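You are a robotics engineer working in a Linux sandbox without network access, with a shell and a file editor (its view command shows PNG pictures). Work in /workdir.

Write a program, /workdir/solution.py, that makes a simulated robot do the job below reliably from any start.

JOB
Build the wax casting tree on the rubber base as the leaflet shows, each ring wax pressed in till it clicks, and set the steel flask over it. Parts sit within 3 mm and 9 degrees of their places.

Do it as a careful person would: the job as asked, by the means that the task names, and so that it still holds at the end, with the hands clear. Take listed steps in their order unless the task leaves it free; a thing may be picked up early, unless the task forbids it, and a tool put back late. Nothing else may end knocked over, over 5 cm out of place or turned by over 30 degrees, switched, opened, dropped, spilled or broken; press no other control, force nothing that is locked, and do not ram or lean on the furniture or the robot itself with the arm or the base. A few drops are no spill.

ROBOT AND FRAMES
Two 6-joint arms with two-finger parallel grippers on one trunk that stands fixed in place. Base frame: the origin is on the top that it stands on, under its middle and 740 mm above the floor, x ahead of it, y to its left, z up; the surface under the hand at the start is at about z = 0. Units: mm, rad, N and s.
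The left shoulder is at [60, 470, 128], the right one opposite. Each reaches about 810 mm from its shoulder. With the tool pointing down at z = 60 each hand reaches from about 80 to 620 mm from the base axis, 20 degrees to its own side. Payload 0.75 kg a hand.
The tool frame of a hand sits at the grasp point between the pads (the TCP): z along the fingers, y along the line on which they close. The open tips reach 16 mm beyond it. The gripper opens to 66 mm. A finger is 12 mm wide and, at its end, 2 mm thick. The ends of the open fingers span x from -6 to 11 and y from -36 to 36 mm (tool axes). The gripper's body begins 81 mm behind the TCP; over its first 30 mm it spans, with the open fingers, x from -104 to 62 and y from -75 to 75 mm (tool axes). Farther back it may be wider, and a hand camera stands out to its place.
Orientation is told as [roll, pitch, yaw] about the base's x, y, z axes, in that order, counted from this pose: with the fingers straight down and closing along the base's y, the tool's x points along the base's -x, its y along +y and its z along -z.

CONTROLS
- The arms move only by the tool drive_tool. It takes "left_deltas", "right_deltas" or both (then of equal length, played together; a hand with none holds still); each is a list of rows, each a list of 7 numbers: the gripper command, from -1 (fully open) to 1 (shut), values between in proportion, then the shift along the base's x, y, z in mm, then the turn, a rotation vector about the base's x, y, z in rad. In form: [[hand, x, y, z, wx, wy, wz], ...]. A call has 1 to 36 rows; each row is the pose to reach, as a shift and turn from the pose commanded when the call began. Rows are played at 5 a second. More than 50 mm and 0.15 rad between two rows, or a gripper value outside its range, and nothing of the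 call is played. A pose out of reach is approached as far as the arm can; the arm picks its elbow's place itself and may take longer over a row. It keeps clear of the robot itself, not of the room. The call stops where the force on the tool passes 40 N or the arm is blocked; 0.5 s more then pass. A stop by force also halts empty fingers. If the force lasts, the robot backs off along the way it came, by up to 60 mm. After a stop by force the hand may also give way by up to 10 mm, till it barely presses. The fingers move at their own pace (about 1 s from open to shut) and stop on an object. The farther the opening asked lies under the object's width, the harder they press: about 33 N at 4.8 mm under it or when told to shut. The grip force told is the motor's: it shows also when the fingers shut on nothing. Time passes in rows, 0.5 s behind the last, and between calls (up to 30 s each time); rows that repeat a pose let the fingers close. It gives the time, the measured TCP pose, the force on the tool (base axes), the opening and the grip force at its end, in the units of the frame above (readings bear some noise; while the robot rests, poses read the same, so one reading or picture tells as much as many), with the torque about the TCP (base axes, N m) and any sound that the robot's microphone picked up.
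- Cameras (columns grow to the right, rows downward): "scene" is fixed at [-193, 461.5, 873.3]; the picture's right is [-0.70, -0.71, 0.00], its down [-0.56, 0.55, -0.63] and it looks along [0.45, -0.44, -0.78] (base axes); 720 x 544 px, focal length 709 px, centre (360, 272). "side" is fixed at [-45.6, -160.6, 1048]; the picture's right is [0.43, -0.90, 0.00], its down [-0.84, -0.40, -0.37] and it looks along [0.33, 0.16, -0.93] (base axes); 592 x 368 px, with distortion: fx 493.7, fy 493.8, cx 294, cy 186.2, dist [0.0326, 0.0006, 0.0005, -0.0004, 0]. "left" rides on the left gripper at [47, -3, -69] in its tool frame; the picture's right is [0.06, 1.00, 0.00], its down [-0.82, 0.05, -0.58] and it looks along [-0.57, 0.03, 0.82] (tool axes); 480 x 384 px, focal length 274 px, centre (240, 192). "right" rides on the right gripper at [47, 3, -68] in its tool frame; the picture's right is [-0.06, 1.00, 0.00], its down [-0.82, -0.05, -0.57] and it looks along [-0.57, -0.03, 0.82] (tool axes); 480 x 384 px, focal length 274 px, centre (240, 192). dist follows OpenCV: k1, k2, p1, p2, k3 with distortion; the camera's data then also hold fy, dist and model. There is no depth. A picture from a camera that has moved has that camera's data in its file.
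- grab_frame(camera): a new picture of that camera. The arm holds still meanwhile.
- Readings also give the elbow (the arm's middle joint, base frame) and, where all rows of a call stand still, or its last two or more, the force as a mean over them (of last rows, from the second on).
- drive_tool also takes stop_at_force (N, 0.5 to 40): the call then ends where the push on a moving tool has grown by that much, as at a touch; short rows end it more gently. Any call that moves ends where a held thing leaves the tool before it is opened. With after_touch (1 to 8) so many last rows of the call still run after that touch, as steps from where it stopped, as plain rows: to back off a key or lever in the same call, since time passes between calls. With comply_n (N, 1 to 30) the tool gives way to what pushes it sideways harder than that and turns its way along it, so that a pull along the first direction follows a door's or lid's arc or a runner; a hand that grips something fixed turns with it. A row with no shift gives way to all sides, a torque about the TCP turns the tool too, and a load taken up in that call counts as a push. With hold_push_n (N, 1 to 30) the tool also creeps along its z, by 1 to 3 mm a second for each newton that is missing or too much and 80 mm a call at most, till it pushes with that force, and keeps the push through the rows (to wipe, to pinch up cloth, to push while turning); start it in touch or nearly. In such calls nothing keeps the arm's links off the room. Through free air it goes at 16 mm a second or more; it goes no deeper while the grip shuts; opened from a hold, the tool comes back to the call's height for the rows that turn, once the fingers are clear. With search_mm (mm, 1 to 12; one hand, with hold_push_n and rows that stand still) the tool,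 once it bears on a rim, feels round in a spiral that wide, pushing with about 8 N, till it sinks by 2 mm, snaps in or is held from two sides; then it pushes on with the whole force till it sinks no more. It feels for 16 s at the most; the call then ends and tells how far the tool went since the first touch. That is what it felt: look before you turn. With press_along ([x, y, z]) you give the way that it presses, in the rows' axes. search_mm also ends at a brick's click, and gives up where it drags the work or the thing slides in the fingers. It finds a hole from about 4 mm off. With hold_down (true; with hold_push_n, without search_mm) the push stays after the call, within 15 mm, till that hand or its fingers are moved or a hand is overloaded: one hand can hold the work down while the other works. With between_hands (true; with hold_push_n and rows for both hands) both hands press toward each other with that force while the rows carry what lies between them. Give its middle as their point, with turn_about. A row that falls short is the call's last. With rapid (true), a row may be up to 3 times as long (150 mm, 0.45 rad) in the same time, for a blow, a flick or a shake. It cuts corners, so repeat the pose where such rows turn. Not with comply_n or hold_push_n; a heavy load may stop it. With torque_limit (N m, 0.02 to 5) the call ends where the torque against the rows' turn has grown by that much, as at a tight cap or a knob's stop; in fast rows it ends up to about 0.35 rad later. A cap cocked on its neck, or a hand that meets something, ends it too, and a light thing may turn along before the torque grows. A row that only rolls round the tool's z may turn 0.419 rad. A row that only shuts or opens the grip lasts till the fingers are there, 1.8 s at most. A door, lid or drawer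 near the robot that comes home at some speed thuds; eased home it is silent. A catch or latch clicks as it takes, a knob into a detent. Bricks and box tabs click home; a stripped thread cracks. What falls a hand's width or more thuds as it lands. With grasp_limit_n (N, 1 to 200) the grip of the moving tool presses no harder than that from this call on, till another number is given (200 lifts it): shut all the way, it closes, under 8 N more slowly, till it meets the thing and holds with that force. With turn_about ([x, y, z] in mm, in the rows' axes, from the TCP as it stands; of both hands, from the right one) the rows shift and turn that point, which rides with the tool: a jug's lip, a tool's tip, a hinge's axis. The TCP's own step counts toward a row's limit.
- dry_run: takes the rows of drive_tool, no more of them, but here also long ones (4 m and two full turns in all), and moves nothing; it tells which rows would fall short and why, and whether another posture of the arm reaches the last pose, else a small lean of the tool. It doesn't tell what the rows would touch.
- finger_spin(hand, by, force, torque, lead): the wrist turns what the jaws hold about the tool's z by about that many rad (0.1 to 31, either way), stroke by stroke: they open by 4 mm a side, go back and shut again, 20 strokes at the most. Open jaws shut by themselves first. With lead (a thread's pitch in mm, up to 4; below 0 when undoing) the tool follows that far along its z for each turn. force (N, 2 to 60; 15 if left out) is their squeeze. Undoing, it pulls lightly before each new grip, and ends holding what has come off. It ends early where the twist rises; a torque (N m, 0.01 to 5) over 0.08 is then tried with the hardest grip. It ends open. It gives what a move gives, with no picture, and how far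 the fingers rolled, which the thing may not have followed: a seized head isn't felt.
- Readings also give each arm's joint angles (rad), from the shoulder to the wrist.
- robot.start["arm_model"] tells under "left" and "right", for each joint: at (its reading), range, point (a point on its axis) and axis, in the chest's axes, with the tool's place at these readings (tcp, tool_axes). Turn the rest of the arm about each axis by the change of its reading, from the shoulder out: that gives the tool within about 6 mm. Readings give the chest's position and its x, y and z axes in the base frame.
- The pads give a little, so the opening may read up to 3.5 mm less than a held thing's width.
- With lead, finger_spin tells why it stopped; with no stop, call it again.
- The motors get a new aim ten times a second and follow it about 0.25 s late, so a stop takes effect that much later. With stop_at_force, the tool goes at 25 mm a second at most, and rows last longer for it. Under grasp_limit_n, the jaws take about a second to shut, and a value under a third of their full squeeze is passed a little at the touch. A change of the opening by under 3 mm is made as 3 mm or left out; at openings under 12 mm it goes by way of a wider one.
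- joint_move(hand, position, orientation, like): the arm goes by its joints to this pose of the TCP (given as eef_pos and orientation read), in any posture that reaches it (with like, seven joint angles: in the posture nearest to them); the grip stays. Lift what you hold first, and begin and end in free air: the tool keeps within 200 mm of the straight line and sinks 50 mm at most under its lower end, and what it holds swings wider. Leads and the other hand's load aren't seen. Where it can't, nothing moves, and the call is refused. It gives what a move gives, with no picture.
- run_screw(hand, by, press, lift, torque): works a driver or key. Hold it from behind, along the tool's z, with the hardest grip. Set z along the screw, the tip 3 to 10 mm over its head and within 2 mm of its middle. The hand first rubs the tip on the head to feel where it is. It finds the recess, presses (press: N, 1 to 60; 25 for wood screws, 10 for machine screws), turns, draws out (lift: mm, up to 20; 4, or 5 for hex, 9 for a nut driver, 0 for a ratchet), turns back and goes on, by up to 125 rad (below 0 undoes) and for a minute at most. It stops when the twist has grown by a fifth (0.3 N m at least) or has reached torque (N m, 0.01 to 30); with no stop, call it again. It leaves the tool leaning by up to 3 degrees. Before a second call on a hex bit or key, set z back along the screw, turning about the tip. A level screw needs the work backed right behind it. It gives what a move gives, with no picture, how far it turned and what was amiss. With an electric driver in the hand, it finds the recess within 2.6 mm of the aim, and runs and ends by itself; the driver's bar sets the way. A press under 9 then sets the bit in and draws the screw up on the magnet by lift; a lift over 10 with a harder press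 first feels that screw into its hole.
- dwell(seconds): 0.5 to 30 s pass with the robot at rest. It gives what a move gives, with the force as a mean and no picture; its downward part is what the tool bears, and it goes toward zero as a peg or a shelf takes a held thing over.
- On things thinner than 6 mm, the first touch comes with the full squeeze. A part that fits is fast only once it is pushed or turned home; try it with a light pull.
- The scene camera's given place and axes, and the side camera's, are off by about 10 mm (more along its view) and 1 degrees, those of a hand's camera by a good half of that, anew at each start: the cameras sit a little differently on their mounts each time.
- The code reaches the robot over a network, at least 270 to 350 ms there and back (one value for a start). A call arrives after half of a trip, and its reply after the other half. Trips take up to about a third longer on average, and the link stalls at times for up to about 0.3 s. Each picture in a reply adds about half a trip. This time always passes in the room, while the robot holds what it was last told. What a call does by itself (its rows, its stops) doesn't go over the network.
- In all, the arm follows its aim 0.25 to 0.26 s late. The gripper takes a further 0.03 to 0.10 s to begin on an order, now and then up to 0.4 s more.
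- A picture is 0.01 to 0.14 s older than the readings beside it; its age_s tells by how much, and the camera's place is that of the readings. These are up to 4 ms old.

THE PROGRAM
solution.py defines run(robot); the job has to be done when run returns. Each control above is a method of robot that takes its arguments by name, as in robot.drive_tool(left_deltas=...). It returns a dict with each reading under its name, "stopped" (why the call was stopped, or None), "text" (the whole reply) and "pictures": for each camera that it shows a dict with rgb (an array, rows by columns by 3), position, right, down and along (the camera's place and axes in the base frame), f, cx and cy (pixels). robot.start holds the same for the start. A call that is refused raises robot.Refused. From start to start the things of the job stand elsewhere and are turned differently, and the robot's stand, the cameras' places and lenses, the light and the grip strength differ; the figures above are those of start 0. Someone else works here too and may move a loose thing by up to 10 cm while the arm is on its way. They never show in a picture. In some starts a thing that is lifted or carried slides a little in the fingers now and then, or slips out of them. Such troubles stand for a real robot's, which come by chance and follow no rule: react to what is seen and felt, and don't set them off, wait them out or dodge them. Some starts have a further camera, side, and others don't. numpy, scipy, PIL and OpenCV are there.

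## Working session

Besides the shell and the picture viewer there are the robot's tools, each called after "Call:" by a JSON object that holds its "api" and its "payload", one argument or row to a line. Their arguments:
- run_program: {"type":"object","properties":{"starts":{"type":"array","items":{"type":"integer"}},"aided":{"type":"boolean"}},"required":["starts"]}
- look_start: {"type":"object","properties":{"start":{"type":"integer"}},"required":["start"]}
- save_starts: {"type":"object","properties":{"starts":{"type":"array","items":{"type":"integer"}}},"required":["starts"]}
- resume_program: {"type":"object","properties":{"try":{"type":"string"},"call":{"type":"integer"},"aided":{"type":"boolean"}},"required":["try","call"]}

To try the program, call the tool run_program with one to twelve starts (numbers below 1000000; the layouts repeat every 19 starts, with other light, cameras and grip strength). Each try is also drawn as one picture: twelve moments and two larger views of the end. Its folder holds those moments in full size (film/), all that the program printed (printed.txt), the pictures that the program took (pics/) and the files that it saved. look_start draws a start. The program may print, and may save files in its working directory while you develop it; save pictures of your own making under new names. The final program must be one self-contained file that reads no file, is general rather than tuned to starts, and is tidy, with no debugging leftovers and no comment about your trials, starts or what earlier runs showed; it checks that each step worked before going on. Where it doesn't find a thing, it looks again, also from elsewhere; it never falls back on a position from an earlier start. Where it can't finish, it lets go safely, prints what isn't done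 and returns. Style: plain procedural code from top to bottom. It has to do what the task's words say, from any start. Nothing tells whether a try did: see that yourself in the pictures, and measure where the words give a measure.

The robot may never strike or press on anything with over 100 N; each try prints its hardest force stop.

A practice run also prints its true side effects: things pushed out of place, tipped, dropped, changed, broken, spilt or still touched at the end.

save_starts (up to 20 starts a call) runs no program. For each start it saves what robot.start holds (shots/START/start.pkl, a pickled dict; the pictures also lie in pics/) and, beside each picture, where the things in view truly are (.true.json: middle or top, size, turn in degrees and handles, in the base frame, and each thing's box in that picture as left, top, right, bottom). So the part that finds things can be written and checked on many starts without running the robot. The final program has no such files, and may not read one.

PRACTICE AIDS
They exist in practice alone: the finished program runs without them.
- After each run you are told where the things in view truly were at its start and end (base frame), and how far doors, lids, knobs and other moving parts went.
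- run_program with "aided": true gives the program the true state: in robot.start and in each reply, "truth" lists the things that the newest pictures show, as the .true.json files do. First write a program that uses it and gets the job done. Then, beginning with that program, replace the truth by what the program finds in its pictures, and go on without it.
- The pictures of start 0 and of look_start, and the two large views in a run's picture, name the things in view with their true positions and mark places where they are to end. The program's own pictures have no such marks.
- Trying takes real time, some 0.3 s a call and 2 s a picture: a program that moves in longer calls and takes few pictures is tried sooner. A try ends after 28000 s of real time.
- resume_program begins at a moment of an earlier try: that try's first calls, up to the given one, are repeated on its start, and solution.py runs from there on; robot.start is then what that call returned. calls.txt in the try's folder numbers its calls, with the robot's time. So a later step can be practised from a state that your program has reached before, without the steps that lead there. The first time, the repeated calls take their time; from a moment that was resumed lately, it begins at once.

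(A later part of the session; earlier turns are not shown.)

```bash
cd /workdir && cat src/p8*.py; cat src/dev.py src/full.py src/resume.py build.py res.py ed.py dv.py lg.sh
```

```text
# ---------------------------------------------------------------- handling

# Sideways offsets at which a tight fit is tried, one after another.
PROBES = np.r_[0 * circle(2), .6 * circle(5)[[0, 2, 4, 1, 3]], 0 * circle(1), 1.1 * circle(7)][:, :2]


def lift(arm, height, step=6.):
    steer(arm, shift(z=height) @ arm.T, step, free=False)


def take_hold(way):
    """Lowers the fingers around a thing, correcting by sight on the way, and closes them."""
    def hand(distance):
        return shift(*distance * way.exit) @ place(thing) @ grasp.T

    arm, thing, grasp = way.arm, way.thing, way.grasp
    top = ((cloud_of([thing]) - hand(0)[:3, 3]) @ way.exit).max()
    park(other(arm))
    set_opening(arm, way.opening)
    travel(arm, hand(top + 32))
    for distance, slide, tolerance in ((top + 11, 25, 2), (4, 0, 1.2), (0, 0, .9)):
        watch(arm, thing, slide)
        settle_at(arm, hand(distance), tolerance)
    frail = thing.kind in RINGS + ('spacer',)  # thin wax cracks in a firm or hasty grip
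    for _ in range(4):
        set_opening(arm, 0, grasp_limit_n=7 if frail else 200)
        if arm.opening < grasp.width + 1:
            break
        lift(arm, .7)
    log('gripped', thing.kind, arm.opening, arm.reply[arm.name + '_finger_force'], diff(inv(arm.T) @ hand(0), np.eye(4)) * DEG)
    if not -2.5 < arm.opening - grasp.width < 1.5:
        raise Trouble(f'the fingers did not close on the {title(thing)}')
    if frail:
        set_opening(arm, 0, grasp_limit_n=12)
    thing.width = arm.opening


def pick_up(way):
    arm, thing = way.arm, way.thing
    take_hold(way)
    offset = diff(inv(arm.T) @ thing.T @ way.grasp.T, np.eye(4)) * [1, 0, 1, 0, 1, 0]  # the fingers centre the rest
    thing.T = thing.gripped = nudge(np.eye(4), offset) @ inv(way.grasp.T)
    thing.owner, thing.rest = arm, None
    steer(arm, shift(*32 * way.exit / way.exit[2]) @ arm.T, free=False)
    watch(arm)


def let_go(arm, thing, owner):
    """Opens the fingers as far as there is room and draws them straight up, clear of what they held."""
    points, width = surroundings(arm.T[:2, 3], thing), max(arm.opening, thing.width)
    gap = max((10, 7.5, 5), key=lambda g: min(g / 2, clearance(arm, arm.T, width + g, points)[0] + 1.5))
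    set_opening(arm, width + gap)
    put(thing, place(thing), owner)
    lift(arm, cloud_of(tree() if owner else [thing])[:, 2].max() + 18 - arm.T[2, 3], 4)


def set_down(arm, thing, T):
    """Lowers a held thing to the table in about this pose, and lets go."""
    travel(arm, shift(z=30) @ T @ inv(thing.T))
    refit_held(look(arm), thing)
    settle_at(arm, shift(z=4) @ T @ inv(thing.T), 1.5)
    steer(arm, shift(z=-1) @ T @ inv(thing.T), 3, free=False)
    let_go(arm, thing, None)
    thing.T = T
    come_to_rest(thing)
    if not thing.rest:
        search(thing)


def get_rid_of(arm, thing):
    """Sets a held thing down on a free spot, as near to a good resting pose as the hand can turn it."""
    for spot in free_spots(thing, arm.T)[::3]:
        points, found = surroundings(spot, thing), []
        for grasp in fan(shift(), ROUND, np.linspace(-1.1, 1.1, 23), 0):
            T = grasp.T @ thing.T
            body = apply(T, thing.shape.cloud)
            T = shift(*spot - body.mean(0)[:2], -min(body[:, 2].min(), -4)) @ T
            tilt = min(norm(T[2, :3] - lie[2, :3]) for _, lie in good_rests(thing.kind))
            found.append((pose_cost(arm, T @ inv(thing.T), arm.opening + 12, points, 35, .8) + 50 * tilt, tilt, T))
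        cost, _, T = min(found, key=first)
        if cost < 20 + 50 * min(tilt for _, tilt, _ in found):
            return set_down(arm, thing, T)
    raise Trouble(f'there is no room to set the {title(thing)} down')


def home(parent, seat):
    """Where a part belongs. Rings follow their runner's hub, but not the slack in its turn."""
    if parent.kind == 'runner':
        return pose(world.base.T[:3, :3], place(parent)[:3, 3]) @ seat
    return world.base.T @ (seat if parent is world.base else parent.seat @ seat)


def mouth(kind, parent, seat):
    """The thing that a part goes into or over, and the part's pose when it just begins to."""
    if kind in ('runner', 'spacer'):
        rod = next(t for t in tree() if t.kind == 'rod')
        return rod, upright(place(rod) @ shift(z=76))
    entry = place(parent) @ seat @ shift(z=dict(rod=16, flask=10.5).get(kind, STEM_TIP - COLLAR))
    return parent, pose(upright(world.base.T @ seat)[:3, :3], entry[:3, 3])


def stops(kind):
    """The heights above the mouth at which the hand stops to look."""
    return (118, 102, 80, 40, 10) if kind == 'flask' else (26, 8)


def fit_seat(arm, thing, parent, seat, rise=0.):
    """The seat for a held part; for a ring, turned as far as the hand needs room, as it can be set square later.

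    Before the approach, which begins higher by rise, the part's pose comes to count from the like side that suits best.
    """
    points = surroundings(world.base.T[:2, 3], thing)
    swivels = [0] if thing.kind not in RINGS else np.linspace(-PI / 2, PI / 2, 81) if rise else np.linspace(-.2, .2, 11)
    for slack in (0, .7):
        cost, S, swivel = min(((25 * min(abs(a), .25) + pose_cost(
            arm, home(parent, seat) @ turn(z=a) @ inv(thing.T @ S), arm.opening, points, rise, slack), S, a)
            for S in SYMMETRIES[thing.kind][:None if rise else 1] for a in swivels), key=first)
        if cost < np.inf:
            thing.T, thing.gripped = thing.T @ S, thing.gripped @ S
            if slack or swivel: log('SEAT', f'{slack} {cost:.0f} {swivel:.2f}')
            return seat @ turn(z=swivel)
    raise Trouble(f'the {title(thing)} cannot be mounted the way that it is held')


def peek_at_rod(pic, rod, over):
    """Finds the rod's top from the nearest pose at which the held part does not hide it."""
    def in_sight(offset):
        eye = Record(**{**vars(pic), 'T': shift(*offset) @ over @ pic.arm.camera})
        return sample(clear, project(eye, rim)[None], cv2.INTER_NEAREST).mean() - .002 * norm(offset)

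    clear = free_sight(pic)
    rim = apply(place(rod), (4 if load(pic.arm)[0].kind in RINGS else 7) * circle(12) + 76 * UP)
    steer(pic.arm, shift(*max(grid(-27, 27, -27, 27, 1.5), key=in_sight)) @ over)
    watch(pic.arm, rod)


def insert(arm, thing, parent, seat):
    """Lines a held part up over its place, feels it in with light touches, lets it down and lets go."""
    def entry():
        return mouth(thing.kind, parent, seat)[1]

    def hand(height, probe=(0, 0)):
        return shift(*probe, height) @ entry() @ inv(thing.T)

    guide, heights = mouth(thing.kind, parent, seat)[0], stops(thing.kind)
    rise, by_rod = entry()[2, 3] + heights[0] - home(parent, seat)[2, 3], guide.kind == 'rod'
    seat = fit_seat(arm, thing, parent, seat, rise)
    travel(arm, hand(heights[0] + 4))
    pic = watch(arm, world.base if by_rod else guide, 25)
    if thing.kind == 'rod':
        find_hole(pic)
        seat = fit_seat(arm, thing, parent, seat, rise)
        travel(arm, hand(heights[0]))
        find_hole(watch(arm, guide, 25))
    for height in heights[1:-1]:
        settle_at(arm, hand(height), 1.5)
        watch(arm, guide)
    for probe in PROBES * (1 if thing.kind in ('rod', 'runner', 'spacer') else 1.6):
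        seat = fit_seat(arm, thing, parent, seat)
        if by_rod:
            peek_at_rod(pic, guide, hand(14))
        steer(arm, hand(heights[-1], probe))
        if not by_rod:
            watch(arm, guide)
        seat = fit_seat(arm, thing, parent, seat)
        settle_at(arm, hand(3.5, probe), .8)
        if thing.kind in RINGS:
            settle_at(arm, hand(-2.5, probe), 1, step=2, free=False)
        steer(arm, hand(-6.5, probe), 2.5, free=False)
        pic = watch(arm, None if by_rod else guide)
        offset = diff(place(thing), entry())
        log('PECK', thing.kind, offset * DEG, arm.force)
        if offset[2] < -3.5 and norm(offset[:2]) < 4 and norm(offset[3:5]) < .12:
            break
        lift(arm, 10)
    else:
        raise Trouble(f'the {title(thing)} does not go in')
    for _ in range(6):
        height = place(thing)[2, 3] - home(parent, seat)[2, 3]
        if height < (3 if thing.kind in RINGS else 1):
            break
        steer(arm, shift(z=max(height - 20, -2)) @ home(parent, seat) @ inv(thing.T), 3, free=False)
        log('SLIDE', thing.kind, diff(place(thing), home(parent, seat)) * DEG, arm.force)
    thing.seat = shift(*seat[:3, 3])
    let_go(arm, thing, parent)
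    thing.T = thing.seat @ turn(z=yaw_of(thing.T))
    watch(arm, thing, 12)


def straighten(ring):
    """Takes a mounted ring from above and sets it, with what it is fixed to, square with the base."""
    goal, points, found = home(ring.owner, ring.seat), surroundings(place(ring)[:2, 3], ring), []
    for way in options(ring, [place(ring)], 10, 35, .5):
        for S in SYMMETRIES[ring.kind]:
            twist = diff(goal @ S, place(ring))
            hands = [nudge(place(ring), twist * share) @ way.grasp.T for share in (0, .5, 1)]
            if abs(twist[5]) < 2.1 and np.ptp([joints_for(way.arm, hand) for hand in hands], axis=0).max() < 2.4:
                costs = [pose_cost(way.arm, hand, way.opening - 5, points, 35, .5) for hand in hands]
                found.append((way.cost + max(costs) + abs(twist[5]), way, S))
    cost, way, S = min(found, key=first, default=(np.inf, None, None))
    if cost == np.inf:
        raise Trouble(f'neither arm can straighten the {title(ring)}')
    take_hold(way)
    ring.T = ring.T @ S
    for _ in range(3):
        watch(way.arm, ring)
        error = diff(home(ring.owner, ring.seat), place(ring)) * [1, 1, 0, 0, 0, 1]
        log('STRAIGHTEN', error * DEG)
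        if norm(error * [1, 1, 0, 0, 0, 30]) < 1:
            break
        grip = inv(place(ring)) @ way.arm.T
        steer(way.arm, nudge(place(ring), error) @ grip, 2, free=False)
        ring.T = ring.seat @ turn(z=yaw_of(inv(place(ring.owner)) @ way.arm.T @ inv(grip)))
    let_go(way.arm, ring, ring.owner)


def askew(ring):
    error = diff(place(ring), home(ring.owner, ring.seat))
    log('ASKEW?', ring.kind, error * DEG, np.degrees(yaw_of(ring.T)))
    return norm(error[:2]) > 1.8 or not ring.clicked and abs(ring.T[1, 0]) > .06


def hover_over(rings):
    """Brings a fingertip over each of two opposite rings, or both over one; gives the arm and its pose on the tops."""
    x, y = rings[0].seat[:2, 3]
    opening, yaws = (2 * BRANCH - 1.5, np.arctan2(y, x) + ROUND[3::6]) if len(rings) > 1 else (3, ROUND[::3])
    top = shift(*np.mean([apply(place(r), r.shape.cloud.max(0) * UP) for r in rings], 0)) @ turn(z=yaw_of(world.base.T))
    points = surroundings(top[:2, 3], *rings)
    cost, arm, G = min(((pose_cost(arm, top @ G, opening, points, 45) + .003 * apart(arm.T, top), arm, G)
                        for arm in world.arms for yaw in yaws for tilt in TILTS
                        for G in [turn(z=yaw) @ turn(y=tilt) @ DOWN @ shift(x=4.9 * np.sign(tilt))]),
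                       key=lambda way: way[0])
    if cost == np.inf:
        raise Trouble('neither arm can press the rings in')
    park(other(arm))
    travel(arm, shift(z=max(100 - top[2, 3], 25)) @ top @ G)
    set_opening(arm, opening)
    return arm, G


def ring_tops(arm, rings, slide=0):
    """Looks at the rings; gives the pose midway between their tops."""
    pic = watch(arm, rings[0], slide)
    if not refit(pic, rings[-1]):
        watch(arm, rings[-1], slide)
    tops = [apply(place(ring), ring.shape.cloud.max(0) * UP) for ring in rings]
    return shift(*np.mean(tops, 0)) @ turn(z=yaw_of(place(rings[0].owner)))


def press(rings):
    """Presses rings in till they click. Opposite rings are pressed together, as one alone would tip the runner."""
    if all(ring.clicked for ring in rings):
        return
    for attempt in range(4):
        arm, G = hover_over(rings)
        top = ring_tops(arm, rings, 25)
        crooked = [ring for ring in rings if askew(ring)]
        if not crooked or attempt == 3:
            break
        straighten(crooked[0])
    steer(arm, shift(z=9) @ top @ G)
    top = ring_tops(arm, rings)
    settle_at(arm, shift(z=3.5) @ top @ G, .8, 4)
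    goal = world.clicks + sum(not ring.clicked for ring in rings)
    steer(arm, shift(z=-2) @ top @ G, 2.5, free=False)
    touch, q = arm.T, joints(arm, arm.aim)
    for step in range(20):
        force = arm.force[2]
        log('PRESS', diff(arm.T, top @ G) * DEG, arm.force, arm.reply.get('heard'))
        if world.clicks >= goal or force > 12 + 10 * len(rings):
            break
        drift = diff(touch, arm.T) * [1, 1, 0, 1, 1, 1]
        q = q + .4 * (joints_for(arm, nudge(arm.T, drift)) - joints_for(arm, arm.T))
        q = q - jacobian(arm, q, arm.T[:3, 3])[2] * 3 / STIFFNESS
        move(arm, [q] * 3)
    move(arm, [joints_for(arm, shift(z=1) @ arm.T) - arm.lag.mean(0)], 4)
    lift(arm, max(100 - top[2, 3], 25))
    if world.clicks < goal:
        raise Trouble(f'a {title(rings[0])} did not click')
    for ring in rings:
        ring.clicked = True
    ring_tops(arm, rings, 12)
    if askew(rings[0]):
        straighten(rings[0])


# ---------------------------------------------------------------- the job

def mount(kind, colour, parent, seat):
    """Fetches a part, by way of a spot on the table if need be, and puts it in its seat."""
    if any(t.kind == kind and np.array_equal(t.seat[:, 3], seat[:, 3]) for t in load(parent)):
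        return
    for _ in range(6):
        for arm in world.arms:
            for thing in load(arm)[:1]:
                if (thing.kind, thing.colour) == (kind, colour):
                    clicks = world.clicks
                    insert(arm, thing, parent, seat)
                    thing.clicked = world.clicks > clicks
                    return checkpoint('mounted')
                get_rid_of(arm, thing)
        rise = mouth(kind, parent, seat)[1][2, 3] + stops(kind)[0] - home(parent, seat)[2, 3]
        plan = plan_move(loose(kind, colour), home(parent, seat), rise)
        log('PLAN', kind, plan.arm.name, f'{plan.cost:.0f}', plan.rest, plan.goal is not None and plan.goal[:3, 3], plan.grasp.width, plan.grasp.T[:3, 2], plan.exit)
        pick_up(plan)
        checkpoint('picked')
        if plan.rest:
            set_down(plan.arm, plan.thing, plan.goal)
        elif plan.goal is None:
            get_rid_of(plan.arm, plan.thing)
    raise Trouble(f'no good grip was found on the {colour} part')


def check_tree():
    """Looks the tree over from three sides: every ring has to show in its seat, and the top has to stand square."""
    unseen = [t for t in tree() if t.kind in RINGS]
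    for view in views_around(apply(world.base.T, 70 * UP), 3):
        pic = look_from(*view)
        seen = [t for t in tree() if refit(pic, t, 6)]
        unseen = [t for t in unseen if not any(t is u for u in seen)]
    if unseen:
        mark_astray(*unseen)
        raise Trouble(f'a {title(unseen[0])} does not show in its seat')
    crooked = [ring for ring in load(part('runner', 'yellow')) if askew(ring)]
    if len(crooked) > 1:
        straighten(crooked[0])


def build_tree():
    """Does those of the leaflet's steps that are not yet done, in their order."""
    base, rod = world.base, part('rod', 'red')
    mount('rod', 'red', base, shift(z=6))
    if len(tree()) < 3:
        choose_front()
    for colour, ring_colour, height in (('orange', 'blue', 22), ('yellow', 'green', 68)):
        if colour == 'yellow':
            mount('spacer', 'red', rod, shift(z=28))
        mount('runner', colour, base, shift(z=height))
        runner = part('runner', colour)
        for socket in SOCKETS:
            mount(ring_colour, ring_colour, runner, shift(*socket, 12 + COLLAR))
        for axis in (0, 1):
            press([ring for ring in load(runner) if ring.seat[axis, 3]])
    mount('purple', 'purple', rod, shift(z=76 + COLLAR) @ QUARTERS[1])  # crosswise, the fingers have room
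    press([part('purple', 'purple')])
    if part('flask', 'steel').owner is None:
        check_tree()
    mount('flask', 'steel', base, shift(z=6))


def free_hands():
    """Notes what has left the fingers, lets go of what they hold in vain, and draws the hands up."""
    for arm in world.arms:
        for thing in load(arm)[:1]:
            if arm.opening < max(thing.width - 3, 1.2) or 'left the tool' in str(arm.reply['stopped']):
                put(thing, place(thing), None)
                mark_astray(thing)
        if not load(arm) and arm.grip > .99:
            set_opening(arm, arm.opening + 12)
        if arm.T[2, 3] < 130:
            lift(arm, 30)


def recover():
    """Finds again whatever has gone astray; if nothing has, a held part is set down to be taken anew."""
    free_hands()
    for arm in world.arms:
        if load(arm) and not world.astray:
            get_rid_of(arm, load(arm)[0])
    while world.astray:
        search(world.astray[0])
        del world.astray[0]


def progress():
    return sum(t.clicked + (t.seat is not None) for t in world.things)


def clear_hands():
    for arm in world.arms * 2:
        try:
            free_hands()
            for thing in load(arm)[:1]:
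                get_rid_of(arm, thing)
            park(arm)
        except Trouble as trouble:
            print(f'Setback: {trouble}.')


def run(robot):
    world.robot = robot
    world.arms = [new_arm(name, robot.start) for name in ('left', 'right')]
    setbacks = []
    while len(setbacks) < 40 and setbacks.count(progress()) < 8:
        try:
            if world.base is None:
                survey()
            recover()
            build_tree()
            break
        except Trouble as trouble:
            print(f'Setback: {trouble}.')
            log('SETBACK', trouble)
            checkpoint('setback')
            setbacks.append(progress())
    clear_hands()
    seated = [(t.kind, t.colour) for t in (tree() if world.base else []) if t.clicked or t.kind not in RINGS]
    undone = [f'{count - seated.count(key)} {title(new_thing(*key, None))}'
              for key, count in WANTED.items() if seated.count(key) < count]
    print(f'Not done; still to be seated: {", ".join(undone)}.' if undone else 'The tree stands in its flask.')
import pickle as _pk, time as _tm, os as _os, sys as _sys, glob as _gl
np.set_printoptions(precision=2,suppress=True,linewidth=220)
_sys.path.insert(0,'/workdir');DEG=np.r_[1,1,1,57.3,57.3,57.3]
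class _Dev:
    def __init__(s,robot,n=0):
        s.r=robot;s.n=n;s.Refused=robot.Refused;s.start=robot.start;s.truth={};s.t0=_tm.time();s.time=0
        s.f=open('log.txt','w',buffering=1);s.c=open('replies.txt','w',buffering=1);s.note(robot.start)
    def note(s,rep):
        for t in rep.get('truth') or []: s.truth.setdefault(t['name'],[])
        if rep.get('truth'): s.last_truth=rep['truth']
    def __getattr__(s,name):
        fn=getattr(s.r,name)
        def call(**kw):
            s.n+=1;rep=fn(**kw);s.note(rep);s.time=rep.get('time',s.time)
            if name!='grab_frame':
                h=kw.get('hand') or ('left' if 'left_deltas' in kw else 'right')
                skip=('left_','right_','left joints','right joints','chest','time','pictures','text','truth','stops so')
                extra={k:v for k,v in rep.items() if not k.startswith(skip) and v}
                opt={k:(len(v) if 'deltas' in k else v) for k,v in kw.items() if k not in('position','orientation','like','hand')}
                s.c.write(f"#{s.n} t{rep.get('time')} {name[:5]} {opt} {rep.get(h+'_eef_pos')} F{rep.get(h+'_ft_force')} o{rep.get(h+'_opening')} g{rep.get(h+'_finger_force')} {extra or ''}\n")
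            return rep
        return call
def log(*a):
    if world.robot is not None and isinstance(world.robot,_Dev): print(f'#{world.robot.n}',*a,file=world.robot.f)
    else: print(*a)
def _strip():
    for t in world.things: t.shape=None
    s=_pk.dumps({k:v for k,v in vars(world).items() if k!='robot'})
    for t in world.things: t.shape=SHAPES[t.kind]
    return s
def _unstrip(s):
    vars(world).update(_pk.loads(s))
    if not isinstance(world.astray,list): world.astray=[]
    for t in world.things: t.shape=SHAPES[t.kind];vars(t).setdefault('seat',None);vars(t).setdefault('clicked',False)
    for a in world.arms: vars(a).setdefault('lag',USUAL_LAG.copy());a.owner=None
def checkpoint(tag=''):
    open(f'ck_{world.robot.n}.pkl','wb').write(_strip());log('CHECKPOINT',tag,f'real {_tm.time()-world.robot.t0:.0f}s sim {world.robot.time:.0f}s')
def resume(robot,folder,n):
    _unstrip(open(f'/workdir/runs/{folder}/ck_{n}.pkl','rb').read());sp=part('spacer','red')
    if sp.owner is not None and sp.owner is world.base: sp.owner=part('rod','red');sp.T=sp.seat=shift(z=28)
    world.robot=_Dev(robot,n)
_look=look
def look(arm):
    pic=_look(arm);pic.n=world.robot.n
    _os.makedirs('v',exist_ok=True)
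    _pk.dump((arm.name,{k:v for k,v in vars(pic).items() if k not in('arm','luma','chroma','masks','rgb')},cv2.imencode('.png',pic.rgb)[1],_strip(),getattr(world.robot,'__dict__',{}).get('last_truth')),open(f'v/{pic.n}.pkl','wb'))
    return pic
def load_pic(folder,n):
    name,d,png,w,truth=_pk.load(open(f'/workdir/runs/{folder}/v/{n}.pkl','rb'));_unstrip(w)
    return develop(Record(arm=[a for a in world.arms if a.name==name][0],rgb=cv2.imdecode(png,1),truth=truth,**d))
def find(kind,colour=None): return [t for t in world.things if t.kind==kind and colour in(None,t.colour) and t.owner is None]
def tru(word):
    return [(t['centre'],t.get('yaw'),t.get('tilt')) for t in world.robot.last_truth if word in t['name']]
_run=run
def run(robot):
    _run(_Dev(robot))

class _Stop(Exception): pass
_ck=checkpoint
def checkpoint(tag=''):
    _ck(tag)
    if world.robot.n>=538+1000000: raise _Stop
def survey(): pass
def recover(): raise _Stop
_run=run
def run(robot):
    resume(robot,'028_start0',538)
    try: _run(world.robot)
    except _Stop: pass
import sys,glob
s=''.join(open(f).read() for f in sorted(glob.glob('/workdir/src/p*.py'))).rstrip()+'\n'
open('/workdir/sol.py','w').write(s)
for extra in sys.argv[1:]: s+='\n\n'+open(f'/workdir/src/{extra}.py').read()
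open('/workdir/solution.py','w').write(s)
# res.py folder n [stop after k checkpoints] : builds a solution that resumes from a checkpoint
import sys,glob,os
f=sorted(glob.glob(f'/workdir/runs/*{sys.argv[1]}*'))[-1].split('/')[-1];n=int(sys.argv[2]);k=int(sys.argv[3]) if len(sys.argv)>3 else 10**6
open('/workdir/src/resume.py','w').write(f'''
class _Stop(Exception): pass
_ck=checkpoint
def checkpoint(tag=''):
    _ck(tag)
    if world.robot.n>={n}+{k}: raise _Stop
_rec=recover;_first=[1]
def recover():
    if _first and not {bool(os.environ.get('REC'))}: return _first.pop()
    if not {bool(os.environ.get('REC') or os.environ.get('GO'))}: raise _Stop
    _rec()
new_arm=lambda name,start:[a for a in world.arms if a.name==name][0]
_run=run
def run(robot):
    resume(robot,{f!r},{n})
    try: _run(world.robot)
    except _Stop: pass
''')
os.system('python3 build.py dev resume');print(f,n)
def sub(f,a,b):
    f=f if '/' in f or '.' in f else f'/workdir/src/{f}.py'
    s=open(f).read(); assert s.count(a)==1,(f,a,s.count(a)); open(f,'w').write(s.replace(a,b))
def redef(f,name,text):
    import re
    f=f'/workdir/src/{f}.py'; s=open(f).read()
    m=re.search(r'^def '+name+r'\(.*?(?=^\S|\Z)(?<=\n\n\n)',s,re.S|re.M) or re.search(r'^def '+name+r'\(.*\Z',s,re.S|re.M)
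    assert m,name
    open(f,'w').write(s[:m.start()]+(text.strip('\n')+'\n\n\n' if text.strip() else '')+s[m.end():])
exec(open('/workdir/sol.py').read()+open('/workdir/src/dev.py').read())
from mont import mont
import glob,sys,time
def picnums(folder): return sorted(int(f.split('/')[-1][:-4]) for f in glob.glob(f'/workdir/runs/{folder}/v/*.pkl'))
def overlay(pic,things=None,scale=1,crop=None):
    im=cv2.resize(pic.rgb,None,fx=scale,fy=scale,interpolation=cv2.INTER_CUBIC)
    items=[(t.shape,place(t),t.colour) for t in (things if things is not None else world.things)]+fingers(pic)
    lab=render(pic,items)
    for k in range(len(items)):
        P,n,l=outline(pic,items,k,lab)
        if len(P):
            for u in ((project(pic,P)+.5)*scale-.5).round().astype(int): im[u[1]:u[1]+1+(scale>2),u[0]:u[0]+1+(scale>2)]=(255,0,255) if items[k][2] not in('purple','red','orange') else (0,255,255)
    if crop is not None:
        c,r=crop;u=project(pic,np.array(c,float)) if len(c)==3 else np.array(c)
        x,y=(np.clip(u,r,[480-r,384-r])*scale).astype(int);r=int(r*scale);im=im[y-r:y+r,x-r:x+r].copy()
    cv2.putText(im,str(getattr(pic,'n','')),(3,14),0,.5,(255,255,0),1)
    return im
import pickle; unstrip=_unstrip
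def misses(pic,thing,reach=2):
    items=[(thing.shape,place(thing),thing.colour)]+neighbours(pic,[thing])
    P,n,l=outline(pic,items,0,render(pic,items))
    if not len(P): return np.zeros((0,3)),np.zeros(0),np.zeros(0)
    u=project(pic,P);e,ok=find_edges(pic,thing.colour,u,n,reach)
    return apply(inv(place(thing)),P)[ok],((e-u)*n).sum(1)[ok],(apply(inv(pic.T),P)[:,2]/pic.f)[ok]
def ck(run,n):
    f=sorted(glob.glob(f'/workdir/runs/*{run}*'))[-1];unstrip(open(f'{f}/ck_{n}.pkl','rb').read())
# lg.sh run [from call] [to call] [all]
d=$(ls -d /workdir/runs/*$1* | tail -1)
awk -v a=${2:-0} -v b=${3:-99999} '{n=substr($1,2)+0} n>=a&&n<=b' $d/log.txt | { if [ -z "$4" ]; then grep -Ev "refit [a-z]+ (0\.[7-9]|1\.)|refit rod 0\.[4-9]|held [a-z]+ (0\.[7-9]|1\.)"; else cat; fi; } | sed 's/  */ /g; s/\[ /[/g' | cut -c1-140
```

```bash
cd /workdir && for k in 1 2 3 4; do echo "== $k"; grep -E "SETBACK|PECK|FOUND|SLID$|make_out" runs/037_start$k/log.txt | sed 's/  */ /g; s/\[ /[/g' | cut -c1-120; done
```

```text
== 1
#69 PECK rod [0.24 1.27 -6.71 1.3 -0.15 0.48] [0.5 -1.3 4.9]
#94 PECK runner [-0.84 -0.2 -9.82 0.94 0.61 -0.09] [1.4 -2.8 4.2]
#123 SLID
#123 PECK blue [-0.51 0.04 -4.82 -0.82 0.89 0.61] [1.2 -3.1 4.5]
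#149 PECK blue [-0.05 3.1 -5.87 -0.51 -0.06 -0.09] [1.3 -4. 5. ]
#176 PECK blue [-0.5 -0.4 -5.97 -0.92 -0.28 0.29] [0.6 -2.2 5.2]
#199 PECK blue [1.15 0.39 -6.31 0.92 -0.17 -0.3 ] [0.6 -1.4 3.7]
#298 PECK spacer [0.28 0.35 -6.09 0.3 0.02 -0.04] [1.7 -1.6 4.6]
#327 PECK runner [0.12 -0.4 -5.55 1.72 -1.53 0.02] [1.5 -0.9 3.5]
#361 PECK green [-1.89 -0.49 -3.57 -0.09 -0.21 -0.02] [0.2 2.8 3.9]
#364 SETBACK the green ring does not show where it was
#376 FOUND green lying [372.01 36.02 4.5 ]
#419 PECK green [1.04 -0.04 -6.19 0.09 -0.26 0.12] [0.7 -1.8 3.2]
#467 PECK green [0.91 -0.82 -8.32 0.03 -0.26 -0.51] [-0.4 -1.5 1.3]
#512 PECK green [0.87 0.35 -6.15 -0.63 0.13 0.32] [-0.8 1.8 3.8]
#559 PECK green [0.82 -0.15 -6.96 -0.32 1.07 0.28] [-0.2 -1.9 4.2]
#614 SETBACK the fingers did not close on the purple ring
#625 SETBACK the left arm was stopped: stopped in row 4 (left hand): the force on the tool passed its limit at 42 N (the
#636 SETBACK the left arm was stopped: stopped in row 4 (left hand): the force on the tool passed its limit at 44 N (the
#659 SETBACK the fingers did not close on the purple ring
#687 SLID
#714 SETBACK the red rod does not show where it was
#726 PECK purple [0.87 0.04 -6.99 1.21 0.04 0.28] [0.7 -0.2 3.4]
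== 2
#66 PECK rod [-0.82 0.64 -6.79 0.33 0.28 0.1 ] [0. -0.8 4.6]
#73 SETBACK the orange runner does not show where it was
#86 make_out runner [357.91 353.83 2.58] 0.89 [0.89 0.89 0.89 0.89 0.69 0.68 0.66 0.63] [356.46 353.9 -1.43] [0. 0. 1.]
#86 FOUND runner upright [356.46 353.9 0. ]
#107 PECK runner [0.57 0.14 -6.96 0.36 0.4 0.1 ] [-0.1 -1.1 4.6]
#136 PECK blue [-0.92 0.07 -4.81 0.41 -0.35 0.21] [1.2 -0.7 4.3]
#161 PECK blue [-1.08 -0.28 -6.63 -0.15 -0.37 -0.24] [0.1 -1.5 3.8]
#185 PECK blue [-0.3 -1.33 -5.85 0.21 -0.05 -0.02] [-0.1 -0.3 4.9]
#200 SLID
#208 PECK blue [-0.77 0.57 -6.06 -0.6 0.29 0.25] [-1.3 1.3 9.2]
#329 PECK spacer [-0.18 0.37 -6.6 0.37 0.2 -0.13] [-0.3 -0.7 3.8]
#349 SETBACK the fingers did not close on the yellow runner
#366 SETBACK the fingers did not close on the yellow runner
#392 SETBACK the fingers did not close on the yellow runner
#415 SETBACK the fingers did not close on the yellow runner
#419 SETBACK the yellow runner does not show where it was
#440 make_out runner [208.62 417.12 69.71] 0.42 [0.4 0.38 0.35 0.35 0.33 0.32 0.32 0.27] [213.52 421.81 59.66] [-0.25 0.
#460 FOUND runner upright [205.2 422.72 0. ]
#484 SETBACK the fingers did not close on the yellow runner
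#509 SETBACK the fingers did not close on the yellow runner
#534 SETBACK the fingers did not close on the yellow runner
== 3
#69 PECK rod [-0.42 0.13 -5.56 0.29 -0.2 -0.06] [-0.4 -1.7 3.2]
#98 PECK runner [0.04 -0.08 -5.34 0.68 -0.68 -0.13] [0. 0.8 3.1]
#135 PECK blue [0.3 -0.86 -3.48 0.4 -0.37 0.42] [-0.9 -0.8 2. ]
#143 PECK blue [0.53 -0.77 -5.78 0.31 -0.09 -0.53] [0.3 -2.1 3.9]
#170 PECK blue [-0.88 -0.6 -6.27 0.07 -0.86 -0.14] [-0.2 1.5 3.7]
#196 PECK blue [-0.18 0.54 -7.3 -0.1 -0. -0.04] [0.3 -1. 5.2]
#222 PECK blue [0.29 0.74 -6.56 -2.49 -0.98 -0.26] [0.6 -2.5 4.9]
#303 SETBACK the red spacer does not show where it was
#309 FOUND spacer upright [328.66 -297.5 0. ]
#335 PECK spacer [0.07 0.07 -5.76 0.02 -0.08 -0.02] [-0.2 -0.3 2.9]
#365 PECK runner [0.21 -0.58 -4.44 -0.34 0.27 0.09] [1.9 -16.1 1.8]
#410 PECK green [-0.14 0.72 -7.08 -0.19 0.03 0.05] [0.4 -1. 3.8]
#457 PECK green [-0.14 0.37 -6.08 -0.14 -0.05 -0.25] [-1. 0.1 3.8]
#462 SETBACK the right arm was stopped: stopped in row 23 (right hand): the arm was blocked (upper arm on something outs
#463 SETBACK the right arm was stopped: stopped in row 6 (right hand): the arm was blocked (upper arm on something outsi
#503 PECK green [-0.4 0.63 -5.79 -0.16 -0.06 0.26] [1.2 0.2 3.9]
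#545 PECK green [-0.6 1.02 -6.89 -0.97 -0.12 0.96] [-1.3 0.2 3.3]
#622 SETBACK the right arm was stopped: stopped in row 23 (right hand): the arm was blocked (upper arm on something outs
#673 PECK purple [0.72 -0. -7.45 1.4 -2.09 -1. ] [-0.4 0.7 3.3]
== 4
#70 PECK rod [1.01 0.13 -3.14 0.19 -0.96 -0.34] [2.7 -6.2 14.8]
#78 PECK rod [0.56 0.52 -7.94 0.35 -0.81 0.06] [1.9 -3.3 4.2]
#103 PECK runner [0.05 0.03 -8.93 0.52 -0.1 0.07] [1.4 -0.6 4.2]
#131 PECK blue [-0.5 -0.34 -5.72 -0.03 -0.3 0.37] [1.6 -1.8 4.1]
#156 PECK blue [-0.05 0.22 -3.38 -1.86 -0.68 0.09] [2.4 -5.7 3. ]
#165 PECK blue [-0.14 0.14 -6.98 -1.6 -0.56 0.23] [11.1 -21. -0.2]
#192 PECK blue [0.28 0.06 -6.3 0.05 0.02 -0.47] [4. -6.9 1.6]
#219 PECK blue [0.41 0.19 -4.12 0.82 0.18 0.05] [0. -1.1 4.6]
#324 PECK spacer [-0.1 -0.89 -7.99 -0.19 0.52 -0.34] [2.3 4.1 4.8]
#349 PECK runner [-0.35 0.08 -7.67 -0.02 0.39 -0. ] [1.6 -2.4 3.5]
#378 PECK green [1.04 0.41 -7.63 0.2 0.32 0.35] [-0.6 -1.1 2.8]
#408 PECK green [0.65 0.09 -8.26 0.08 -0.36 -0.2 ] [0.6 -4.5 2.5]
#426 SLID
#436 PECK green [0.55 -0.34 -6.51 -0.36 0.71 -0.23] [0.4 -1. 3.8]
#463 PECK green [0.63 0.01 -4.96 -0.32 -0.34 -0.25] [-0.1 -2.4 3.5]
#541 SLID
#543 SETBACK the black base does not show where it was
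#579 FOUND base upright [302.15 3.93 0. ]
#583 SETBACK the red rod does not show where it was
#598 SLID
#598 PECK purple [-0.52 1.5 1.36 -2.46 8.52 1.83] [-0.1 0.4 8.7]
#610 PECK purple [2.05 1.29 -1.92 0.64 -0.5 0.24] [-0.9 -0.7 8. ]
#619 PECK purple [1.91 1.73 -1.57 1.19 -0.19 -0.41] [0.2 1.6 7.6]
#627 PECK purple [-1.15 2.08 -3.01 0.77 0.19 -0.42] [1.7 0.4 7. ]
#639 PECK purple [1.34 1.26 -1.25 0.53 -0.4 -0.19] [0.7 0.1 6.7]
#650 PECK purple [1.67 3.3 -1.07 0.98 -0.69 -0.61] [1.5 0.9 7.1]
#659 PECK purple [-0.9 1.65 -1.57 1.02 -0.06 -0.27] [0.2 0.4 8.5]
#669 PECK purple [0.42 1.87 -1.25 0.98 0.1 -0.15] [1.5 1.6 7.4]
#679 PECK purple [2.74 2.37 -1.58 1.15 -0.31 -0.33] [0.3 -0.1 7.9]
#689 PECK purple [1.38 0.83 -5.54 0.65 -0.36 0.65] [2. 2. 4.7]
```

```bash
cd /workdir && ./lg.sh 037_start4 530 700 all | head -90; python3 build.py; python3 show.py 037_start4 541,543,583,598 1 0 2 2>&1 | tail -3; cat show.py
```

```text
#532 refit purple 0.88 220 [0.53 0.37 -0.23 -0.57 -0.11 0.11] [-0.23 5.41 3.29 0.09]
#538 gripped purple 21.3 6.9 [5.2 2.65 5.34 -0.01 0.52 -0.49]
#541 slid? 0.02 0.99 0.1
#541 SLID
#541 held purple 0.99 225 [0. 0. 0. 0. 0. 0.]
#541 CHECKPOINT picked real 980s sim 997s
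#543 held purple 0.98 228 [0.27 -0.01 -0.12 0.42 0.13 -0.01]
#543 refit base 0.35 200 [-0.91 -5.77 -0.35 -0.06 -0.04 -0. ] [-0.67 -0.01 -0.01 -0. ]
#543 SETBACK the black base does not show where it was
#543 CHECKPOINT setback real 987s sim 1003s
#579 FOUND base upright [302.15 3.93 0. ]
#581 held purple 0.98 225 [0.16 0.02 -0.18 0.39 -0.4 0.06]
#581 refit base 0.90 208 [0.44 -1.7 -0.08 0. -0. 0. ] [-0.08 0. -0. 0. ]
#583 held purple 0.95 225 [0.36 0.01 -0.39 0.69 0.26 0.21]
#583 refit base 0.99 213 [0.3 0.15 -0.16 -0.01 -0.01 0. ] [-0.16 -0.01 -0.01 0. ]
#583 refit rod 0.39 [0.13 -0.29]
#583 SETBACK the red rod does not show where it was
#583 CHECKPOINT setback real 1070s sim 1078s
#587 refit base 0.96 272 [-0.71 1.14 0.22 0.01 0. 0. ] [-0.02 -0. -0.01 0. ]
#587 refit rod 0.75 [0.14 -0.26]
#589 held purple 1.00 225 [0.29 0.01 -0.26 0.77 -0.1 -0.2 ]
#589 refit base 0.97 193 [0.92 -1.09 -0.37 -0. 0. 0. ] [-0.39 -0. -0. 0. ]
#591 held purple 0.97 225 [0.34 -0. -0.35 0.65 -0.08 0.03]
#591 refit base 0.86 220 [-1.26 -0.05 0.08 0. 0. 0. ] [0.08 0. 0. 0. ]
#591 refit rod 0.72 [-0.08 -0.17]
#598 slid? 0.80 0.94 11.7
#598 SLID
#598 held purple 0.94 266 [0. 0. 0. 0. 0. 0.]
#598 PECK purple [-0.52 1.5 1.36 -2.46 8.52 1.83] [-0.1 0.4 8.7]
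#599 SEAT 0 15 0.16
#601 held purple 0.79 267 [0.47 0.58 -0.52 2. -0.35 2.89]
#601 refit base 0.68 206 [1.1 -0.21 -0.07 -0.01 0.01 0. ] [-0.07 -0. 0.01 0. ]
#601 refit rod 0.73 [-0.61 -2.25]
#610 held purple 0.86 263 [0.39 0.67 -0.35 2.16 -0.27 2.4 ]
#610 PECK purple [2.05 1.29 -1.92 0.64 -0.5 0.24] [-0.9 -0.7 8. ]
#613 held purple 0.79 267 [0.59 0.51 -0.72 2.59 -0.49 2.36]
#613 refit base 0.89 219 [-0.11 -0.15 -0.31 -0.01 0.02 0. ] [-0.31 -0.01 0.03 0. ]
#613 refit rod 0.82 [-0.88 -0.95]
#619 held purple 0.89 264 [0.47 0.65 -0.42 2.02 -0. 2.32]
#619 PECK purple [1.91 1.73 -1.57 1.19 -0.19 -0.41] [0.2 1.6 7.6]
#622 held purple 0.81 266 [0.55 0.59 -0.59 2.14 -0.28 2.45]
#622 refit base 0.84 231 [-0.17 0.24 -0.23 0. -0.02 0. ] [-0.23 -0.01 0.01 0. ]
#622 refit rod 0.68 [-0.98 -0.95]
#627 held purple 0.85 264 [0.44 0.65 -0.4 1.84 -0.2 2.75]
#627 PECK purple [-1.15 2.08 -3.01 0.77 0.19 -0.42] [1.7 0.4 7. ]
#630 held purple 0.83 264 [0.64 0.59 -0.65 2.19 -0.06 2.53]
#630 refit base 0.84 225 [0.58 -0.02 0.02 -0.01 -0.03 0. ] [0.02 -0.01 -0.02 0. ]
#630 refit rod 0.67 [-1.93 -0.1 ]
#639 held purple 0.87 259 [0.39 0.66 -0.34 2.15 -0.27 2.52]
#639 PECK purple [1.34 1.26 -1.25 0.53 -0.4 -0.19] [0.7 0.1 6.7]
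#642 held purple 0.83 266 [0.52 0.51 -0.65 2.43 -0.45 2.77]
#642 refit base 0.96 227 [-0.35 -0.08 -0.06 0.01 0.02 -0. ] [-0.06 -0.01 0. 0. ]
#642 refit rod 0.63 [-1.63 0.37]
#650 held purple 0.86 263 [0.39 0.67 -0.37 1.91 -0.44 2.64]
#650 PECK purple [1.67 3.3 -1.07 0.98 -0.69 -0.61] [1.5 0.9 7.1]
#653 held purple 0.85 266 [0.5 0.59 -0.57 2.15 -0.38 2.62]
#653 refit base 0.78 232 [0.07 -0.01 0.19 -0. -0.03 0. ] [0.19 -0.01 -0.02 0. ]
#653 refit rod 0.58 [-1.81 1.05]
#659 held purple 0.86 263 [0.37 0.69 -0.3 1.91 -0.35 2.78]
#659 PECK purple [-0.9 1.65 -1.57 1.02 -0.06 -0.27] [0.2 0.4 8.5]
#662 held purple 0.81 266 [0.45 0.61 -0.52 2.13 -0.48 2.6 ]
#662 refit base 1.00 229 [0.38 -0.07 -0.03 -0. 0.04 -0. ] [-0.03 -0.01 0.01 0. ]
#662 refit rod 0.65 [-1.56 0.33]
#669 held purple 0.86 263 [0.41 0.68 -0.31 1.99 -0.2 2.73]
#669 PECK purple [0.42 1.87 -1.25 0.98 0.1 -0.15] [1.5 1.6 7.4]
#672 held purple 0.82 266 [0.48 0.56 -0.56 2.35 -0.5 2.71]
#672 refit base 0.98 227 [-0.18 0.08 0.07 0. -0.01 0. ] [0.07 -0.01 -0. 0. ]
#672 refit rod 0.60 [-1.49 0.19]
#679 held purple 0.88 263 [0.41 0.69 -0.34 1.95 -0.27 2.59]
#679 PECK purple [2.74 2.37 -1.58 1.15 -0.31 -0.33] [0.3 -0.1 7.9]
#682 held purple 0.84 266 [0.52 0.6 -0.61 2.08 -0.43 2.64]
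#682 refit base 0.99 229 [0.27 0.02 -0.08 -0. 0.02 -0. ] [-0.08 -0.01 0.02 0. ]
#682 refit rod 0.60 [-1.56 0.82]
#689 held purple 0.86 263 [0.52 0.7 -0.47 2.14 0.03 1.98]
#689 PECK purple [1.38 0.83 -5.54 0.65 -0.36 0.65] [2. 2. 4.7]
#692 refit base 0.94 265 [-0.21 -0.05 -0.03 0. 0. 0. ] [-0.84 -0.01 0.02 0. ]
#692 refit purple 0.85 156 [-0.05 -0.2 0.15 -1.08 0.13 3.22] [0.15 -1.08 0.13 3.22]
#692 CHECKPOINT mounted real 1304s sim 1239s
#695 refit base 0.92 290 [-0.68 2.27 -0.21 0.02 -0.09 0. ] [-1.05 0.01 -0.07 0. ]
#695 refit purple 0.86 186 [-0.03 -0.77 0.24 1.02 0.3 16.49] [0.4 -0.07 0.17 16.5 ]
#695 refit purple 0.91 192 [-0.02 -0.01 -0.07 -0.06 0.03 0.98] [0.33 -0.15 -0.2 0.98]
#695 ASKEW? purple [0.31 1.05 0.31 -0.98 1.54 120.19] 120.18209447861383
#699 refit base 0.96 318 [-0.1 0.18 0.66 0.01 0.05 0. ] [-0.4 0.01 -0.02 0. ]
#699 refit purple 0.99 165 [-0.15 0.34 -0.12 -0.1 0.71 -1.41] [0.21 -0.26 0.49 -1.4 ]
# show.py folder n[,n..] [scale] [crop radius] [cols] ; crop centred on the held thing / fingertips ; add 'r' to n for raw
from dv import *
f=sys.argv[1];f=[d.split('/')[-1] for d in sorted(glob.glob(f'/workdir/runs/*{f}*'))][-1]
sc=float(sys.argv[3]) if len(sys.argv)>3 else 1;r=int(sys.argv[4]) if len(sys.argv)>4 else 0;ims=[]
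for n in sys.argv[2].split(','):
    pic=load_pic(f,int(n.rstrip('r')))
    ims.append(overlay(pic,[] if 'r' in n else None,sc,(apply(pic.hand,[0,0,15]),r) if r else None))
mont(ims,'/workdir/pics/m.png',int(sys.argv[5]) if len(sys.argv)>5 else max(1,min(len(ims),1500//ims[0].shape[1])))
```

```bash
cd /workdir && python3 show.py 037_start4 532,541,543,579,591,598 1 0 3 2>&1 | tail -3; ./lg.sh 037_start4 520 541 all; sed -n '/^#52[5-9]/p;/^#53[0-9]/p;/^#54[0-3]/p' runs/037_start4/replies.txt | cut -c1-170
```

```text
#523 PLAN purple right 20 None [302.21 4.2 95.38] 21.3 [-0. -0.61 -0.8 ] [0. 0. 1.]
#526 refit purple 0.99 211 [-0.09 -2.27 -2.2 6.27 3.89 -0.06] [-2.2 6.27 3.89 -0.06]
#528 refit purple 0.88 248 [0.86 0.1 -0.62 -0.28 -0.52 0.16] [-0.62 5.99 3.38 0.2 ]
#532 refit purple 0.88 220 [0.53 0.37 -0.23 -0.57 -0.11 0.11] [-0.23 5.41 3.29 0.09]
#538 gripped purple 21.3 6.9 [5.2 2.65 5.34 -0.01 0.52 -0.49]
#541 slid? 0.02 0.99 0.1
#541 SLID
#541 held purple 0.99 225 [0. 0. 0. 0. 0. 0.]
#541 CHECKPOINT picked real 980s sim 997s
#525 t971.2 drive {'right_deltas': 15} [94.1, -141.4, 67.0] F[-0.5, 1.8, 3.4] o33.9 g0.0 
#527 t974.2 drive {'right_deltas': 8} [95.5, -144.8, 37.2] F[-1.3, 2.3, 4.1] o33.9 g0.1 
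#529 t976.7 drive {'right_deltas': 6} [95.9, -144.6, 19.3] F[-2.0, 1.2, 4.5] o33.9 g0.0 
#530 t978.2 drive {'right_deltas': 3} [95.7, -145.2, 18.5] F[1.1, -3.2, 3.6] o33.9 g0.1 
#531 t979.6 drive {'right_deltas': 3} [95.8, -145.1, 18.2] F[-0.2, -3.1, 3.1] o33.9 g0.1 
#533 t981.7 drive {'right_deltas': 3} [96.0, -144.9, 16.1] F[-1.3, -14.3, 15.0] o34.6 g1.6 
#534 t983.1 drive {'right_deltas': 3} [96.0, -144.7, 16.0] F[-1.2, -10.1, 11.0] o34.3 g0.8 
#535 t984.5 drive {'right_deltas': 3} [95.9, -144.7, 16.0] F[-7.8, -4.6, 15.1] o34.6 g1.9 
#536 t990.6 drive {'right_deltas': 2, 'grasp_limit_n': 7} [98.9, -149.4, 15.2] F[-6.5, -15.3, 21.7] o22.8 g4.3 
#537 t992.0 drive {'right_deltas': 3} [99.0, -148.1, 21.2] F[0.5, 3.0, -6.0] o21.3 g6.8 
#538 t993.2 drive {'right_deltas': 2, 'grasp_limit_n': 7} [99.0, -148.1, 21.3] F[-1.2, 3.7, -6.5] o21.3 g6.9 
#539 t994.5 drive {'right_deltas': 2, 'grasp_limit_n': 12} [99.2, -148.4, 21.5] F[-1.3, 5.0, -5.6] o21.0 g9.7 
#540 t996.9 drive {'right_deltas': 8} [98.4, -147.3, 58.0] F[0.8, 0.4, -8.4] o21.0 g9.8 
#542 t1003.0 drive {'right_deltas': 22} [310.9, -9.8, 145.9] F[-0.3, 0.8, 3.7] o21.0 g9.7 
```

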